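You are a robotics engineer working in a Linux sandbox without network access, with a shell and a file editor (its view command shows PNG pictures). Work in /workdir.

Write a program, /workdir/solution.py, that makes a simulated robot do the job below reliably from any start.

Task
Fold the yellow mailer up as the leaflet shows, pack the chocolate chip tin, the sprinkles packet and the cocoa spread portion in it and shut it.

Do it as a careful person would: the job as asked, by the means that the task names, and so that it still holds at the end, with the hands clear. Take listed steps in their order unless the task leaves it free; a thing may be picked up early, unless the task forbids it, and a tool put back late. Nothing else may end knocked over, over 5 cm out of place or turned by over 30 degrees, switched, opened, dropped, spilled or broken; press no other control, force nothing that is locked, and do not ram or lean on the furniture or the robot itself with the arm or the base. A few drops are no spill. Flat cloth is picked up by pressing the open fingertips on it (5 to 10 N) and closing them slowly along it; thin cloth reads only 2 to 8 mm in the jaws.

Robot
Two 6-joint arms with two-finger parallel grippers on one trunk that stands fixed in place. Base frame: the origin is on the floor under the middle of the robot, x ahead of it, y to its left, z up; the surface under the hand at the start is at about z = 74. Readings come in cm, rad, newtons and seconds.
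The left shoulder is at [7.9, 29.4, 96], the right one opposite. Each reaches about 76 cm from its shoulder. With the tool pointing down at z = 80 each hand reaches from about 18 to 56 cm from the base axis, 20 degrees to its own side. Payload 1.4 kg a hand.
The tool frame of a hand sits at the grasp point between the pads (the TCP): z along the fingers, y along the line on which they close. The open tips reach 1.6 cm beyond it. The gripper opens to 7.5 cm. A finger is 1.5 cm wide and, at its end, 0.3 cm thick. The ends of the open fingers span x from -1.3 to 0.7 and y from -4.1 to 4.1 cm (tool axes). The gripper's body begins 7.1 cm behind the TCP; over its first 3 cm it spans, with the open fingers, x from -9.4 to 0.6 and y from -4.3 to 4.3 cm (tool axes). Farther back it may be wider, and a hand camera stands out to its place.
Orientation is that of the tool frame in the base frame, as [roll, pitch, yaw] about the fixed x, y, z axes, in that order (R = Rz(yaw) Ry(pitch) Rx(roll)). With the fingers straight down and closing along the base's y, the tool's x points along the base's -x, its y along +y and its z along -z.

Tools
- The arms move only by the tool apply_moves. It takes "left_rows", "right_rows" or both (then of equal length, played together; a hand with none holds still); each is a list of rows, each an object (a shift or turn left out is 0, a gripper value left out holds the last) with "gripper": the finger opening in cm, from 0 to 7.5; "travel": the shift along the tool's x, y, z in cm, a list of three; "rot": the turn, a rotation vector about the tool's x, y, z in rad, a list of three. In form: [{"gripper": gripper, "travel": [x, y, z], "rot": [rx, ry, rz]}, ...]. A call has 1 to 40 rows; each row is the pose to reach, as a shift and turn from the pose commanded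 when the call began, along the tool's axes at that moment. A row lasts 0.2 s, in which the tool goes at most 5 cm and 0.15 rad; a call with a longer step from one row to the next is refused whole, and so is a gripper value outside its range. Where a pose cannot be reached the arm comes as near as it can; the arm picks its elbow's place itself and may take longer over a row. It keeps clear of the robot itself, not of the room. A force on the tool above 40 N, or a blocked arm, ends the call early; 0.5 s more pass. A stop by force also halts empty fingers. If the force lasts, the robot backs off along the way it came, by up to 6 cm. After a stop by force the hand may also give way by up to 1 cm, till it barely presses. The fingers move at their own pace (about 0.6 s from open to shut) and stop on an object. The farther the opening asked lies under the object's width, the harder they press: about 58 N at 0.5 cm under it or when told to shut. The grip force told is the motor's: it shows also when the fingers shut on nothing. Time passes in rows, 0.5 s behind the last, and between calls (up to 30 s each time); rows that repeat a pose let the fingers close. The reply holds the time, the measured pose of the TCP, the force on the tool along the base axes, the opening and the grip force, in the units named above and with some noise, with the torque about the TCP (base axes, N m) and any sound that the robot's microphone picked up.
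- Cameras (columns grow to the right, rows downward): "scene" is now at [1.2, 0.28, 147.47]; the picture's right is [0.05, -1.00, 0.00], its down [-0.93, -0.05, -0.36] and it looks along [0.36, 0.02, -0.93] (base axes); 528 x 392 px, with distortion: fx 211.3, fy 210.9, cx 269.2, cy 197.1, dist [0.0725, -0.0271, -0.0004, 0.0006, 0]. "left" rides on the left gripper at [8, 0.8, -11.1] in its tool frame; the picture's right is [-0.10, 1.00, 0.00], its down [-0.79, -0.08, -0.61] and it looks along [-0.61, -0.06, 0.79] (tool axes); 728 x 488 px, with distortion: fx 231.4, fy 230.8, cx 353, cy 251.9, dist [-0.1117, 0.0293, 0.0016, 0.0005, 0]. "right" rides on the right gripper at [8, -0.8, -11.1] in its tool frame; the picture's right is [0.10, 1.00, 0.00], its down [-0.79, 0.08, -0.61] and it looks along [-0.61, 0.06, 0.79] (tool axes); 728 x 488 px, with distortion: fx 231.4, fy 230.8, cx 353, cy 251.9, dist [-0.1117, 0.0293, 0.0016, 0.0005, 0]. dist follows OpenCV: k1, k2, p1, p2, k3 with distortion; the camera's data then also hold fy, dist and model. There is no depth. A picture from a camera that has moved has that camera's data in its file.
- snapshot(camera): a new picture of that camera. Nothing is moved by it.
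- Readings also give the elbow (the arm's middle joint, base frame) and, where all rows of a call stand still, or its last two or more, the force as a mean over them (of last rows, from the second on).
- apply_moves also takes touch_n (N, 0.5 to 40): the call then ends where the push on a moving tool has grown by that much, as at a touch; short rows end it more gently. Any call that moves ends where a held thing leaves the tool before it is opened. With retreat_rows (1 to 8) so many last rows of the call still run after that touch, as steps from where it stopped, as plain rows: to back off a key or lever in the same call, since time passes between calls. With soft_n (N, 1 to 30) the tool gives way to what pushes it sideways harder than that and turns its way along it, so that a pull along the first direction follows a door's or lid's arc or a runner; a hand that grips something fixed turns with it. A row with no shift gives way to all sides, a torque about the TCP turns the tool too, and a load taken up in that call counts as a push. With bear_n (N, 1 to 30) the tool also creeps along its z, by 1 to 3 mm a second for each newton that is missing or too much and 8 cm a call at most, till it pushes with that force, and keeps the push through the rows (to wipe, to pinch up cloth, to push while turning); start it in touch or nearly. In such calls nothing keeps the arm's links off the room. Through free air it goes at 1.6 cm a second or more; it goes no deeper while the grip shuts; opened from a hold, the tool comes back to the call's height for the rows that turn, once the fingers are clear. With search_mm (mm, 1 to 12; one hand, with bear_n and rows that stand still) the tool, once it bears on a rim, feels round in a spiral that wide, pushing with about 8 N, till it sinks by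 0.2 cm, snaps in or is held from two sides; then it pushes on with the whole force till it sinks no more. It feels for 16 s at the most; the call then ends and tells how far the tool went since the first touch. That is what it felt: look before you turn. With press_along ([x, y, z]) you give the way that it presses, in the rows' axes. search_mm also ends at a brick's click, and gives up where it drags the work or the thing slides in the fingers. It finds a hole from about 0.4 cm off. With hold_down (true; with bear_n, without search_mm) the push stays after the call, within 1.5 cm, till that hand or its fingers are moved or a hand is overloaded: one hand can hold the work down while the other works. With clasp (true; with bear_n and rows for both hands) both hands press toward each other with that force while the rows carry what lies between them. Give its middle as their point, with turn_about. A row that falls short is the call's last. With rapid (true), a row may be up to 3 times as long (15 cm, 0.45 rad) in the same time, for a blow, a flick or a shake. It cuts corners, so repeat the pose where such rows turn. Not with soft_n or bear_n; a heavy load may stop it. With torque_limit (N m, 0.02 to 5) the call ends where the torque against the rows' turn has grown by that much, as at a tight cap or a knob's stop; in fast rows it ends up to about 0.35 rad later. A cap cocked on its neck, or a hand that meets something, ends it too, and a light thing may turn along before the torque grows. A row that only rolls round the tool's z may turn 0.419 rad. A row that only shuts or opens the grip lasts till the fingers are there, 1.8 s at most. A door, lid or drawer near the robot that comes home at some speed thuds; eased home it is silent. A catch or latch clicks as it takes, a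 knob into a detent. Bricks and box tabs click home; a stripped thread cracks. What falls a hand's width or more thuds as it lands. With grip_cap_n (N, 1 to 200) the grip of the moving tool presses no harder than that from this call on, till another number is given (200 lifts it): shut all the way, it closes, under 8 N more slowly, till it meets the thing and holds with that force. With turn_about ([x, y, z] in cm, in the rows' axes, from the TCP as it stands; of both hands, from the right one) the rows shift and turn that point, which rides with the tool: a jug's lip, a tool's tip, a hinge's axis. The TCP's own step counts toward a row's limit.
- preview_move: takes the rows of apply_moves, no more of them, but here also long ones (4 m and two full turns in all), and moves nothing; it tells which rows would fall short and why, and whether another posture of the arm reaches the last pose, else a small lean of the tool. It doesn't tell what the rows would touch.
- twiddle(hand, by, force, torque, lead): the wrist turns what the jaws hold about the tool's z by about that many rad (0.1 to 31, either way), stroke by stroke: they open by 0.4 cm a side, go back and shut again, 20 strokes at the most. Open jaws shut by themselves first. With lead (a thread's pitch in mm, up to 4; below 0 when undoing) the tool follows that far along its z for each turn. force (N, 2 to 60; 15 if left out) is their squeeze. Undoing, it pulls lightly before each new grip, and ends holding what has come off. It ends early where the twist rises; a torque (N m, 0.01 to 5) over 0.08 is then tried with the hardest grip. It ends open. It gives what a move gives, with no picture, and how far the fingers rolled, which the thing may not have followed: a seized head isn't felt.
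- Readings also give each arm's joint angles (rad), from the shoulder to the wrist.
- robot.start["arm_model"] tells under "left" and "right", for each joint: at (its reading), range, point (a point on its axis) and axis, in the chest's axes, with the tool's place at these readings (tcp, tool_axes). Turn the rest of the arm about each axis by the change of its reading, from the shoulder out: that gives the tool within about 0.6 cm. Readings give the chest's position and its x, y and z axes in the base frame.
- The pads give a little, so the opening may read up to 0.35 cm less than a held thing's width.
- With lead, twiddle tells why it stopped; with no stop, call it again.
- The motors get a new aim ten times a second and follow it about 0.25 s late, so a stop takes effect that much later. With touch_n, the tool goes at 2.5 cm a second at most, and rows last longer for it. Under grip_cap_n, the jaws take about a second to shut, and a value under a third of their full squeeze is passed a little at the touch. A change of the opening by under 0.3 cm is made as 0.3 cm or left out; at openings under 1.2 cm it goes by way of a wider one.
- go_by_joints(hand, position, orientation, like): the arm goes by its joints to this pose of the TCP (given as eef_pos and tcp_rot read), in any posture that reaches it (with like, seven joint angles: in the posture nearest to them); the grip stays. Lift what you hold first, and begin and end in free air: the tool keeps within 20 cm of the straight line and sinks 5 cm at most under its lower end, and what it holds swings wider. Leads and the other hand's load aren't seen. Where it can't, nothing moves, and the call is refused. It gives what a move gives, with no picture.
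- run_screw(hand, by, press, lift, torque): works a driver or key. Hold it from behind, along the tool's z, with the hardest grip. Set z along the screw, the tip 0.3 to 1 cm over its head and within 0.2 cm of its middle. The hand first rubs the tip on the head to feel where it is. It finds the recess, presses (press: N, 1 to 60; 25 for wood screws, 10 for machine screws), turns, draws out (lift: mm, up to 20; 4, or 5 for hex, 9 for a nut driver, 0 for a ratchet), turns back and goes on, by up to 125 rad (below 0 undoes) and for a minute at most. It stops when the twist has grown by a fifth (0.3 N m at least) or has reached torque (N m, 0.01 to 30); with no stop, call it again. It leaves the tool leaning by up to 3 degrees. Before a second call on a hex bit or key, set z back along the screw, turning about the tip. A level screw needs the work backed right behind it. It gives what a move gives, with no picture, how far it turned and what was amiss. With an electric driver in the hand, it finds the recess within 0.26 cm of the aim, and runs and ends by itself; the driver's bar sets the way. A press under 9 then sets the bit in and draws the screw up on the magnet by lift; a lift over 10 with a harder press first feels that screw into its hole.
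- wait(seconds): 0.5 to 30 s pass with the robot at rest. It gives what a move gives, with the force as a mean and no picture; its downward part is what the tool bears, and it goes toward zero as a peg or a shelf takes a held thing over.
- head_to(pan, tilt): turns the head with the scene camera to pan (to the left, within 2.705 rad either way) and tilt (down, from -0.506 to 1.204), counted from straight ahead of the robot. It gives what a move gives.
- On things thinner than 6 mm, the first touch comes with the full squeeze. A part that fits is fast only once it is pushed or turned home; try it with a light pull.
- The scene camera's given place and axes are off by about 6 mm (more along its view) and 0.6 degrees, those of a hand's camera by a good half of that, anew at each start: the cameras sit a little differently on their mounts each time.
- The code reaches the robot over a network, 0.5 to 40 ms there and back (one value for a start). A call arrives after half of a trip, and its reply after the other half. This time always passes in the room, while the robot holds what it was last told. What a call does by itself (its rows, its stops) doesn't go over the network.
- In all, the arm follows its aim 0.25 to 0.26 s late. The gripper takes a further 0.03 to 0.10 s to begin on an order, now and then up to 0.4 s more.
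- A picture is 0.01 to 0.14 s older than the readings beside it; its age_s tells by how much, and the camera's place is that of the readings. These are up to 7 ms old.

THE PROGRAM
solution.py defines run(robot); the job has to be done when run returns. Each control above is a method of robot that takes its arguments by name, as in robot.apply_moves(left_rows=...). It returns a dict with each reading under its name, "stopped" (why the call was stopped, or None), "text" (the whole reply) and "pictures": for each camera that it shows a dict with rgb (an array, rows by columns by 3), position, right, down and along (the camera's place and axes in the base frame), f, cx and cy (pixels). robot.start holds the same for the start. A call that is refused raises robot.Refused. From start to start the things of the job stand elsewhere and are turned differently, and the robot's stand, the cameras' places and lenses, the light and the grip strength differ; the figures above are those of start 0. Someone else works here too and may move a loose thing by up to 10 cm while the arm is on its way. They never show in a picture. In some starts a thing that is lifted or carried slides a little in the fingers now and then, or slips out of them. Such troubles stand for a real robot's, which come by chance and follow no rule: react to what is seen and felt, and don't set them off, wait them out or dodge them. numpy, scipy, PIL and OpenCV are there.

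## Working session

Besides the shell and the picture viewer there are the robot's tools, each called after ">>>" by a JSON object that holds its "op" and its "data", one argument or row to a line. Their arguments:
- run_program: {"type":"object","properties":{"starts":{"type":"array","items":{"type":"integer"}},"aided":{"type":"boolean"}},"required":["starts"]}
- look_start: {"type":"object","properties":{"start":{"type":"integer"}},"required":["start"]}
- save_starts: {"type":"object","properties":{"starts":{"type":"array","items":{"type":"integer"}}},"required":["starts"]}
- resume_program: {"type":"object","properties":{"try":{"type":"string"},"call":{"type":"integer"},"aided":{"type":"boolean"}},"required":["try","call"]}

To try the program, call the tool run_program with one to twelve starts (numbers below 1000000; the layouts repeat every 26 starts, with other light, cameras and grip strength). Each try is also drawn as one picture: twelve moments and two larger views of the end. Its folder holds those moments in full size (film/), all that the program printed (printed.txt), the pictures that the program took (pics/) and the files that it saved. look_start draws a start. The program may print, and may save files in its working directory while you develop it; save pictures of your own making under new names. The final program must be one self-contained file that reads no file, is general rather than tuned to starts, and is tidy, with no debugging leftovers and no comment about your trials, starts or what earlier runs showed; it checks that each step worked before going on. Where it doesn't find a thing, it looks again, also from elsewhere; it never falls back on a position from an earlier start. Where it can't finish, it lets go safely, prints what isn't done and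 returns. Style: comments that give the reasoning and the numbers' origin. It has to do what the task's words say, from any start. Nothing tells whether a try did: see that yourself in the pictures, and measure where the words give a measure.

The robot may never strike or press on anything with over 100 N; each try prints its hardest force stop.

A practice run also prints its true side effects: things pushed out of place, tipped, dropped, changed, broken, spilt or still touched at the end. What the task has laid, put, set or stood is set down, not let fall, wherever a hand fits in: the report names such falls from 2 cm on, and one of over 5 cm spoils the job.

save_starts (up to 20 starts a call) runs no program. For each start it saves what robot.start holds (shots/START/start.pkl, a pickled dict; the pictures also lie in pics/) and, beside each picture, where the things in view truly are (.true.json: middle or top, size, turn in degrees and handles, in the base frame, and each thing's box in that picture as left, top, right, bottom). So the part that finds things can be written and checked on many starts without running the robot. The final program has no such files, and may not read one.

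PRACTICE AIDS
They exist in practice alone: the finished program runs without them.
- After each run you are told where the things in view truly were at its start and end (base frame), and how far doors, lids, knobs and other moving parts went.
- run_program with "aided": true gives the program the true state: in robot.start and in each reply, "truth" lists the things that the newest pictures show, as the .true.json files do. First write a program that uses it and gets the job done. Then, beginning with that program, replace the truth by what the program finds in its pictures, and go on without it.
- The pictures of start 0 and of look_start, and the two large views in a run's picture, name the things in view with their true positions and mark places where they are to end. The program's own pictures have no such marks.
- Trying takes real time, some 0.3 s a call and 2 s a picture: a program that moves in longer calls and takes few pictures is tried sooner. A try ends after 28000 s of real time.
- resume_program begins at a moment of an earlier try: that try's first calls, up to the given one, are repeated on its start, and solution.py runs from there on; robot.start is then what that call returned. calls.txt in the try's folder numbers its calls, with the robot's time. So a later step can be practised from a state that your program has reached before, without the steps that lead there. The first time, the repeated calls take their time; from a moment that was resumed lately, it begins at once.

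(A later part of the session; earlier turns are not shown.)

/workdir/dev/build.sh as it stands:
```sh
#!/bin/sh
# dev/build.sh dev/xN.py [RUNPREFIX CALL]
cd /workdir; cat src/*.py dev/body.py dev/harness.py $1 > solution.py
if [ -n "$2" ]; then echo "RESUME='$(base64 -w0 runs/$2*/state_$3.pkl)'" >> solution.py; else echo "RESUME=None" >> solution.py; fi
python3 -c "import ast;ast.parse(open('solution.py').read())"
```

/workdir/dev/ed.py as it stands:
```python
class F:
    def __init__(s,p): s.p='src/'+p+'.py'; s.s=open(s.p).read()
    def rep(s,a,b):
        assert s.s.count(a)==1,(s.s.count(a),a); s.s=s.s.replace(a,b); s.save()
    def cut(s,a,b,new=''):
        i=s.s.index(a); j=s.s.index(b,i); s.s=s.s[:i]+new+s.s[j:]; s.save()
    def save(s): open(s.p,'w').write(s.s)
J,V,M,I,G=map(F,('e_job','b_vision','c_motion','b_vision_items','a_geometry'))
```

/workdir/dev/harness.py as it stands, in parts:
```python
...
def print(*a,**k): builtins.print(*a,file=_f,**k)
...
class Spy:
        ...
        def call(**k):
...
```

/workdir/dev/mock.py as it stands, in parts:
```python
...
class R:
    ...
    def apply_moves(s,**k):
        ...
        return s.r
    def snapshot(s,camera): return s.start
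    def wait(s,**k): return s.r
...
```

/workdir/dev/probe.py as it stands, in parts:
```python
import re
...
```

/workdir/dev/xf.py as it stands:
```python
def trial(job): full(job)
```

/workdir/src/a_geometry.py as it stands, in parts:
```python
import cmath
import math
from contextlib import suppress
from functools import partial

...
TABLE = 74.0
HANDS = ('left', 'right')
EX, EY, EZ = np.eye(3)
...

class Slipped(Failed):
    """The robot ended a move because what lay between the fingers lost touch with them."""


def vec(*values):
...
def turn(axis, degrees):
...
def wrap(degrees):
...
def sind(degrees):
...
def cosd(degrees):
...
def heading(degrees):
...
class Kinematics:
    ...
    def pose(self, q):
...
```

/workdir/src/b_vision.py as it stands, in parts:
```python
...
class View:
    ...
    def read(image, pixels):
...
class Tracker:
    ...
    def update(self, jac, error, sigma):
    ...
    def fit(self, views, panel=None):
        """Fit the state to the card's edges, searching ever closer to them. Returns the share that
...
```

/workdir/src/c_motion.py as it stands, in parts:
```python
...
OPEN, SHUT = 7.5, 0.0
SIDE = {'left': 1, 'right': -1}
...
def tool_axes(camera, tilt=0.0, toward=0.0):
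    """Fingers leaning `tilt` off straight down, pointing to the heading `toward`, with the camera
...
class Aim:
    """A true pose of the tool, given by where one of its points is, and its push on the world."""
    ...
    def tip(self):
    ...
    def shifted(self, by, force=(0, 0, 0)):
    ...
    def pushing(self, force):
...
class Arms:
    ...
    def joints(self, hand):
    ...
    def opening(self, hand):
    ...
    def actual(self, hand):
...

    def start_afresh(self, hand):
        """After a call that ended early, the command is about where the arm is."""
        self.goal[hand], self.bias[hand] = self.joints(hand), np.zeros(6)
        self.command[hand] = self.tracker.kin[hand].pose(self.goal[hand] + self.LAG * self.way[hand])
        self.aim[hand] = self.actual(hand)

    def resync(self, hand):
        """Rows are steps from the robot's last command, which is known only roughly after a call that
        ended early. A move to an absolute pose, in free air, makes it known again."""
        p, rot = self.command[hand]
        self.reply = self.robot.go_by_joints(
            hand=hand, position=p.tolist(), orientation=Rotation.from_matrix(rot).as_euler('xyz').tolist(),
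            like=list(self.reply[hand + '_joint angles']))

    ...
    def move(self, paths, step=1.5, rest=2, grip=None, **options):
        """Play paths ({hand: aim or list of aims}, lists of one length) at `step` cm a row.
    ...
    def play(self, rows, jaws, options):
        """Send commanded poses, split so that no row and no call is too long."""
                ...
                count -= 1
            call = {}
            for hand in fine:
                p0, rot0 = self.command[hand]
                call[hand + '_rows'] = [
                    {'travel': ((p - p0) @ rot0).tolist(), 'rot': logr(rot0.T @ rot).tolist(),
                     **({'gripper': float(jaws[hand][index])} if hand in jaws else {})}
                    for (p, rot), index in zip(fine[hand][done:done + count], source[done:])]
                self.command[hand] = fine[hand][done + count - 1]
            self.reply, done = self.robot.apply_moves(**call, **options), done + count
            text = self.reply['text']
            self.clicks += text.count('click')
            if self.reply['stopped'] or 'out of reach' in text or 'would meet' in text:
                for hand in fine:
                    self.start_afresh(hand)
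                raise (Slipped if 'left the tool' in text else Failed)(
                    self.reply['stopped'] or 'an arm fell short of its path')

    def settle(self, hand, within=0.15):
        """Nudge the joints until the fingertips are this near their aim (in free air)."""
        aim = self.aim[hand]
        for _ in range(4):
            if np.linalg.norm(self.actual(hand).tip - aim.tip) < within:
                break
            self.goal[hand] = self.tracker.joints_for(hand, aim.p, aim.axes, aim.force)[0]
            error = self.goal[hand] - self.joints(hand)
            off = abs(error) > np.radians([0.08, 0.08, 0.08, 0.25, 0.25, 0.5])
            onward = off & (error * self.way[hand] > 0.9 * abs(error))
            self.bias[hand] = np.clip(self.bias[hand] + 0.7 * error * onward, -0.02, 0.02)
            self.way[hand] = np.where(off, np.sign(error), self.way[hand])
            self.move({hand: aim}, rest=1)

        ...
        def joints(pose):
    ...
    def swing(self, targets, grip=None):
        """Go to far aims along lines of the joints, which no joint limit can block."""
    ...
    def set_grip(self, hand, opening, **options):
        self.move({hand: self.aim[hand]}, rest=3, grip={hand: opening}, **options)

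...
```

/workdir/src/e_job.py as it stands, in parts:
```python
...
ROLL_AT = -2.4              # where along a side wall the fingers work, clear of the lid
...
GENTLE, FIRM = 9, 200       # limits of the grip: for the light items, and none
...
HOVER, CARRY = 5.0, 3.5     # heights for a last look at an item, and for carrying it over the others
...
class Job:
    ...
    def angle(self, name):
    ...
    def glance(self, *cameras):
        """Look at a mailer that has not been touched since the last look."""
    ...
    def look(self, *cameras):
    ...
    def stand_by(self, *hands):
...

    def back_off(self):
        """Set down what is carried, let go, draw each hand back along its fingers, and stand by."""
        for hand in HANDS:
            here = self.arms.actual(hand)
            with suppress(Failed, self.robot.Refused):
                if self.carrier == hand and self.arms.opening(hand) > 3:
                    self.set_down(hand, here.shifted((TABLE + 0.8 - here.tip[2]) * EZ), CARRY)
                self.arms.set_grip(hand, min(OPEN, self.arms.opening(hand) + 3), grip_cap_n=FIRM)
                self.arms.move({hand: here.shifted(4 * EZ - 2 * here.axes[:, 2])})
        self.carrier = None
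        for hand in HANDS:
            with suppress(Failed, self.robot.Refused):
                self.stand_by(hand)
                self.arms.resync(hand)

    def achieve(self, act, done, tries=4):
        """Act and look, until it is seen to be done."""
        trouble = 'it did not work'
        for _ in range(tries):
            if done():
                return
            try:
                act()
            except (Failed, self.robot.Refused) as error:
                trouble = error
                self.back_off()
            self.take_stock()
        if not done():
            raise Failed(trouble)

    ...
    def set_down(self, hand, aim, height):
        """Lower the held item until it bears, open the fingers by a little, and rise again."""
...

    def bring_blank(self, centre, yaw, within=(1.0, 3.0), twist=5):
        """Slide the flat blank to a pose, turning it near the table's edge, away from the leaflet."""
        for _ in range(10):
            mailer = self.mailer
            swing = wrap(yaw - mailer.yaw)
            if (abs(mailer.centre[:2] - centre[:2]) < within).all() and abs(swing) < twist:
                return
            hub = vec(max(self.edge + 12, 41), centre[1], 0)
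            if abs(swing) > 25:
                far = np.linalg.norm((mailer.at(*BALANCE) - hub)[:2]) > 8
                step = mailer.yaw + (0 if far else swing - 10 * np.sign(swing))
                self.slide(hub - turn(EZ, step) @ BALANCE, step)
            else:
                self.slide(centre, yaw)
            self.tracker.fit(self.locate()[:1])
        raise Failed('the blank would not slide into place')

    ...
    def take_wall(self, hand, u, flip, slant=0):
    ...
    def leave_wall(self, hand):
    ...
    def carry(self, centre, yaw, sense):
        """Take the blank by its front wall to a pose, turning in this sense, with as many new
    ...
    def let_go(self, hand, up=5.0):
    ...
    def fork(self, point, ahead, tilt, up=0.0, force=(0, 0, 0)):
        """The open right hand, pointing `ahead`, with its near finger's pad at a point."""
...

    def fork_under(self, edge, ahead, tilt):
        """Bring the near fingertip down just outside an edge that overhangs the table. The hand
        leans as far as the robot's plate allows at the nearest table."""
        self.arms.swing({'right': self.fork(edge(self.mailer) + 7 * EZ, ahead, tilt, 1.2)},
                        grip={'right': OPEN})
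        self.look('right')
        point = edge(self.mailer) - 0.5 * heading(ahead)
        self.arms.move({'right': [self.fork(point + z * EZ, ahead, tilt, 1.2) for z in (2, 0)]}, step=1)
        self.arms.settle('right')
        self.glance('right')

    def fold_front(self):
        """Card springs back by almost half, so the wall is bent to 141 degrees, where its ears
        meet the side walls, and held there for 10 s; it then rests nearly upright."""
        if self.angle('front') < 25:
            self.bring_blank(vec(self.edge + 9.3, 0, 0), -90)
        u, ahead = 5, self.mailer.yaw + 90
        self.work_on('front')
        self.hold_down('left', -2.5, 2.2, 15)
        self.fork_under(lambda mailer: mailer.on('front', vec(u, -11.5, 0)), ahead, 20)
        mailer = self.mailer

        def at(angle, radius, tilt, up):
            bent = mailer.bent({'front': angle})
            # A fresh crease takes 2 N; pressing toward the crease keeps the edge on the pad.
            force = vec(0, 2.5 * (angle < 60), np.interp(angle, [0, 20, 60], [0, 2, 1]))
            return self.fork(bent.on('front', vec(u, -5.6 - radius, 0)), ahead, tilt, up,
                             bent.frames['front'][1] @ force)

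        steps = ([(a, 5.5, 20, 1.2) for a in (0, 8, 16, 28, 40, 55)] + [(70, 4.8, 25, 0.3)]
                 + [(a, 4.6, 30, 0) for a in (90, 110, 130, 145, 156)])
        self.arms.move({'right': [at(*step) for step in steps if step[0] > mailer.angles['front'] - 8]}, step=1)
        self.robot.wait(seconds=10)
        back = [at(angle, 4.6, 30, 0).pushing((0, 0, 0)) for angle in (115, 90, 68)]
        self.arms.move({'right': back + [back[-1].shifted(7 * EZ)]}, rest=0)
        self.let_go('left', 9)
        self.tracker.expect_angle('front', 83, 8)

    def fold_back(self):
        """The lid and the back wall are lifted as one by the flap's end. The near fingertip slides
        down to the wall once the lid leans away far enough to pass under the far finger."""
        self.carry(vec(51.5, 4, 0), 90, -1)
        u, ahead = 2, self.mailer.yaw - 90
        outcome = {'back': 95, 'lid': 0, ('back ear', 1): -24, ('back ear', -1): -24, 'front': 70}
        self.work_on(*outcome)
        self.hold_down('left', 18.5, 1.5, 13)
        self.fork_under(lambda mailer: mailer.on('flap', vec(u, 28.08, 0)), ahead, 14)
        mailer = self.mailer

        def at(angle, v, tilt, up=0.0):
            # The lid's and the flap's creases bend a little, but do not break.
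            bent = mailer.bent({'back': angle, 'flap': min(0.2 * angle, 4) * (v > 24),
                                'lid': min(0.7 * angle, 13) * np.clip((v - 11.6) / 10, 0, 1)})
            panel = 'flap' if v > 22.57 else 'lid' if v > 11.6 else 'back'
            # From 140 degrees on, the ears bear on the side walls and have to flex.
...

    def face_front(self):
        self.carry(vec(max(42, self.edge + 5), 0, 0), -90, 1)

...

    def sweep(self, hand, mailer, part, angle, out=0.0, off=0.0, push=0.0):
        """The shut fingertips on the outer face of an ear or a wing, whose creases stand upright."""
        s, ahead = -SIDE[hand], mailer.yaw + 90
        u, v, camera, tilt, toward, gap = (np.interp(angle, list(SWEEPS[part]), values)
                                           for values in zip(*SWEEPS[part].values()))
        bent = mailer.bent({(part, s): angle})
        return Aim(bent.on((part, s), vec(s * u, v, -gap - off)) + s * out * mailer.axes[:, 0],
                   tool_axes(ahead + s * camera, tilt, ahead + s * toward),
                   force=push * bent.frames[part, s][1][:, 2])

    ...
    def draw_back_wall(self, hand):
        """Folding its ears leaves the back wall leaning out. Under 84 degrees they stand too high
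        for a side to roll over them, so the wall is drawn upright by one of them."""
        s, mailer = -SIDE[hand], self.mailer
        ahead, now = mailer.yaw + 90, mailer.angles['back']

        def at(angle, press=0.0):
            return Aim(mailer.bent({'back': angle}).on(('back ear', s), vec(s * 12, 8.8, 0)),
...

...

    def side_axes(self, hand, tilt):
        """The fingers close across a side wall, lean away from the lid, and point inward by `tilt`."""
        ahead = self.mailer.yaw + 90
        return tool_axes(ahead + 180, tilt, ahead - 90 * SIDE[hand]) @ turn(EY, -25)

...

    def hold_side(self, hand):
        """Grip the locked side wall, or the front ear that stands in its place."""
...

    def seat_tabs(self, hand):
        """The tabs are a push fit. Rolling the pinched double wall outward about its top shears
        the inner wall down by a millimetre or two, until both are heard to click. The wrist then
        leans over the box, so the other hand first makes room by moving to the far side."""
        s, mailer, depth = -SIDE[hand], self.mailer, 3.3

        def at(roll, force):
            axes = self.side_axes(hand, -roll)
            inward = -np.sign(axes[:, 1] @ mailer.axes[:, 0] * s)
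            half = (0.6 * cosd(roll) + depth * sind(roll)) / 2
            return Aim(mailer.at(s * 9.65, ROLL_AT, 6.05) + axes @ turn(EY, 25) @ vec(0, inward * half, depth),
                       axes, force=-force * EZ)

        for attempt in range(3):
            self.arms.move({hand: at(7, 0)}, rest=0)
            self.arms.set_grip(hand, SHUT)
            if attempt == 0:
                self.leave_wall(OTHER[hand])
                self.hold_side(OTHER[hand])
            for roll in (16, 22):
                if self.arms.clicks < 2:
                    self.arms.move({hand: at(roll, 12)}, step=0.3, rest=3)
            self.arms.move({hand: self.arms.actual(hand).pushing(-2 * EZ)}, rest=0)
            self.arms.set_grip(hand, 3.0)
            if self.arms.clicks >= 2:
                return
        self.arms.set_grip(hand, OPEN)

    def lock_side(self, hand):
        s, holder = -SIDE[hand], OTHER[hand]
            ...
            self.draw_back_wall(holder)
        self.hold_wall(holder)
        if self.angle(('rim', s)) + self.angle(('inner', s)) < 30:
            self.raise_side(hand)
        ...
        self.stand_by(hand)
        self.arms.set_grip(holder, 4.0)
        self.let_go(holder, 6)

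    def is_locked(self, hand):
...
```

```bash
cd /workdir && cat > /tmp/e.py <<'E'
exec(open('dev/ed.py').read())
G.rep("import math\n","import math\nimport re\n")
G.rep('''class Slipped(Failed):''','''class Blocked(Failed):
    """A move was ended before the arm would have met the robot itself or the end of a joint."""


class Slipped(Failed):''')
M.cut("    def start_afresh","    def resync",'''    def start_afresh(self, hand, command_known=False):
        """After a move that ended early, go on from where the arm is."""
        self.goal[hand], self.bias[hand] = self.joints(hand), np.zeros(6)
        self.aim[hand] = self.actual(hand)
        if not command_known:
            self.command[hand] = self.tracker.kin[hand].pose(self.goal[hand] + self.LAG * self.way[hand])

''')
M.cut("                self.command[hand] = fine[hand][done + count - 1]\n","    def settle",'''            self.send(call, {hand: poses[done:done + count] for hand, poses in fine.items()}, options)
            done += count

    def send(self, call, poses, options):
        """Play one call's rows, as far as the robot's preview finds them free."""
        short = [int(row) for row in re.findall(r'\\(row (\\d+):', self.robot.preview_move(**call)['text'])]
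        count = min([row - 1 for row in short] + [len(rows) for rows in call.values()])
        if count:
            self.reply = self.robot.apply_moves(**{key: rows[:count] for key, rows in call.items()}, **options)
            self.command.update({hand: poses[hand][count - 1] for hand in poses})
            text = self.reply['text']
            self.clicks += text.count('click')
            if self.reply['stopped'] or 'out of reach' in text:
                for hand in poses:
                    self.start_afresh(hand)
                raise (Slipped if 'left the tool' in text else Failed)(
                    self.reply['stopped'] or 'an arm fell short of its path')
        if short:
            for hand in poses:
                self.start_afresh(hand, command_known=True)
            raise Blocked('an arm has no room for its path')

''')
J.cut('    def hold_side','    def seat_tabs')
J.cut('    def seat_tabs','    def lock_side','''    def seat_tabs(self, hand):
        """The tabs are a push fit. Rolling the pinched double wall outward about its top shears
        the inner wall down by a millimetre or two, until both are heard to click. The wrist then
        leans over the box, so it stands as steep as the lid allows, to pass over the other hand."""
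        s, mailer, depth = -SIDE[hand], self.mailer, 3.3

        def at(roll, force):
            upright = self.side_axes(hand, -roll, 0)
            inward = -np.sign(upright[:, 1] @ mailer.axes[:, 0] * s)
            half = (0.6 * cosd(roll) + depth * sind(roll)) / 2
            return Aim(mailer.at(s * 9.65, ROLL_AT, 6.05) + upright @ vec(0, inward * half, depth),
                       self.side_axes(hand, -roll, 18), force=-force * EZ)

        for _ in range(3):
            self.arms.move({hand: at(7, 0)}, rest=0)
            self.arms.set_grip(hand, SHUT)
            with suppress(Blocked):
                for roll in (16, 22):
                    if self.arms.clicks < 2:
                        self.arms.move({hand: at(roll, 12)}, step=0.3, rest=3)
            with suppress(Blocked):
                self.arms.move({hand: self.arms.actual(hand).pushing(-2 * EZ)}, rest=0)
            self.arms.set_grip(hand, 3.0)
            if self.arms.clicks >= 2:
                return
        self.arms.set_grip(hand, OPEN)

''')
J.rep('''        self.arms.set_grip(holder, 4.0)
        self.let_go(holder, 6)
''','''        self.leave_wall(holder)
''')
J.rep('''        self.hold_wall(holder)
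        if self.angle(('rim', s))''','''        self.hold_wall(holder, 4.5, 50)
        if self.angle(('rim', s))''')
J.rep('''    def side_axes(self, hand, tilt):
        """The fingers close across a side wall, lean away from the lid, and point inward by `tilt`."""
        ahead = self.mailer.yaw + 90
        return tool_axes(ahead + 180, tilt, ahead - 90 * SIDE[hand]) @ turn(EY, -25)''','''    def side_axes(self, hand, tilt, lean=25):
        """The fingers close across a side wall, point inward by `tilt`, and lean away from the lid."""
        ahead = self.mailer.yaw + 90
        return tool_axes(ahead + 180, tilt, ahead - 90 * SIDE[hand]) @ turn(EY, -lean)''')
J.cut('    def back_off','    def achieve','''    def back_off(self):
        """Set down what is carried and let go. The hands rise together, so that neither is in the
        other's way, and higher than the walls, so that they do not drag the box along."""
        arms, any_trouble = self.arms, suppress(Failed, self.robot.Refused)
        with any_trouble:
            if self.carrier and arms.opening(self.carrier) > 3:
                here = arms.actual(self.carrier)
                self.set_down(self.carrier, here.shifted((TABLE + 0.8 - here.tip[2]) * EZ), CARRY)
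        self.carrier = None
        here = {hand: arms.actual(hand) for hand in HANDS}
        with any_trouble:
            arms.move(here)
        for hand in HANDS:
            with any_trouble:
                arms.set_grip(hand, min(OPEN, arms.opening(hand) + 3), grip_cap_n=FIRM)
        with any_trouble:
            arms.move({hand: aim.shifted(np.clip(TABLE + 8 - aim.tip[2], 3, 7) * EZ - 2 * aim.axes[:, 2])
                       for hand, aim in here.items()})
        for hand in HANDS:
            with any_trouble:
                self.stand_by(hand)
                arms.resync(hand)

''')
M.rep('''        self.move({hand: self.aim[hand]}, rest=3, grip={hand: opening}, **options)''','''        self.play({hand: [self.command[hand]] * 4}, {hand: [opening] * 4}, options)''')
J.cut('    def fork_under','    def fold_front','''    def fork_under(self, edge, ahead):
        """Bring the near fingertip down just outside an edge that overhangs the table. The hand is
        almost upright, because the nearest table leaves little room before the robot's plate."""
        self.arms.swing({'right': self.fork(edge(self.mailer) + 7 * EZ, ahead, 10, 1.2)},
                        grip={'right': OPEN})
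        self.look('right')
        point = edge(self.mailer) - 0.5 * heading(ahead)
        self.arms.move({'right': [self.fork(point + z * EZ, ahead, 10, 1.2) for z in (2, 0)]}, step=1)
        self.arms.settle('right')
        self.glance('right')

''')
J.rep("vec(u, -11.5, 0)), ahead, 20)","vec(u, -11.5, 0)), ahead)")
J.rep("vec(u, 28.08, 0)), ahead, 14)","vec(u, 28.08, 0)), ahead)")
J.cut('    def face_front','    def sweep','''    def work_place(self):
        return vec(max(42, self.edge + 5), 0, 0)

    def faces_front(self):
        mailer = self.mailer
        return abs(wrap(mailer.yaw + 90)) < 8 and np.linalg.norm((mailer.centre - self.work_place())[:2]) < 3

    def face_front(self):
        if not self.faces_front():
            self.carry(self.work_place(), -90, 1)
            self.stand_by('left')

    def hold_wall(self, hand, u=5, slant=36):
        """Grip the front wall on this hand's side of the middle, the camera outward."""
        self.face_front()
        self.take_wall(hand, -u * SIDE[hand], -SIDE[hand], slant)

''')
J.rep('''        s, mailer = -SIDE[hand], self.mailer
        ahead, now = mailer.yaw + 90, mailer.angles['back']
''','''        self.face_front()
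        s, mailer = -SIDE[hand], self.mailer
        ahead, now = mailer.yaw + 90, mailer.angles['back']
''')
E
python3 /tmp/e.py
cat > /tmp/q.py <<'E'
import pickle,glob,re
for d in sorted(glob.glob('runs/07[3]*')+glob.glob('runs/081*')):
    t=open(d+'/out.txt').read(); m=re.search(r'^4 #(\d+) t\d+ .*?\((.*?)\)(-?\d+)',t,re.M); m3=re.search(r'^3 #(\d+)',t,re.M)
    st=pickle.load(open(d+f'/state_{m3[1]}.pkl','rb')); e=st['job']['edge']; x=float(m[2].split(',')[0])
    print(d[-2:],f'edge {e:.1f} d {x-5*round(e/5):.1f} {m[2]} {m[3]} calls {int(m[1])-int(m3[1])}')
E
python3 /tmp/q.py
```

```text
42 edge 24.6 d 10.3 35.3,0.5 -91 calls 45
44 edge 29.4 d 9.4 39.4,-0.1 -90 calls 45
45 edge 29.6 d 9.8 39.8,-0.2 -88 calls 48
50 edge 24.8 d 10.4 35.4,-0.5 -87 calls 48
53 edge 24.4 d 10.3 35.3,-0.6 -88 calls 41
58 edge 34.2 d 10.3 45.3,2.1 -88 calls 24
61 edge 39.6 d 9.9 49.9,-0.2 -87 calls 45
62 edge 24.6 d 9.9 34.9,0.3 -89 calls 39
52 edge 29.4 d 9.7 39.7,0.0 -89 calls 42
54 edge 24.8 d 10.2 35.2,0.5 -88 calls 30
55 edge 29.4 d 9.8 39.8,1.2 -89 calls 28
56 edge 24.6 d 9.7 34.7,0.2 -89 calls 29
57 edge 29.6 d 9.7 39.7,0.5 -91 calls 34
59 edge 24.4 d 9.9 34.9,0.1 -90 calls 40
60 edge 24.4 d 8.9 33.9,4.0 -93 calls 38
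63 edge 29.2 d 9.2 39.2,0.2 -91 calls 33
```

```bash
cd /workdir && cat > /tmp/e.py <<'E'
exec(open('dev/ed.py').read())
J.rep("self.bring_blank(vec(self.edge + 9.3, 0, 0), -90)","self.bring_blank(vec(self.edge + 10, 0, 0), -90)     # the wall overhangs by about 2 cm")
J.rep("within=(1.0, 3.0)","within=(0.7, 3.0)")
E
python3 /tmp/e.py
sed -i "s/    def snapshot(s,camera)/    def preview_move(s,**k): return {'text':''}\n    def snapshot(s,camera)/" dev/mock.py
python3 dev/mock.py 9 16; sh dev/build.sh dev/xf.py
cat > dev/s.sh <<'E'
#!/bin/sh
# short log of the last n runs
cd /workdir; for d in $(ls -d runs/* | tail -${1:-1}); do echo "== $d"; grep -v "^ *File\|^    \|^[0-9]* #\|click, click'\]$\|^Traceback\|^$" $d/out.txt | cut -c1-200 | head -${2:-8}; grep "^[0-9]* #" $d/out.txt | tail -1; done
E
```

```text
9 40 304 choc:45/2/5.0 >46,-41 spri:30/64/4.0 >46,-41 coco:45/-58/4.2 >46,41 s s s s choc:30/5/5.0 >45,0 spri:30/-15/4.0 >45,-5 coco:30/15/4.2 >45,5
16 24 285 choc:30/-1/5.0 >38,-41 spri:30/27/4.0 >38,-41 s s s s s choc:30/5/5.0 >42,0 spri:30/-15/4.0 >42,-5
```

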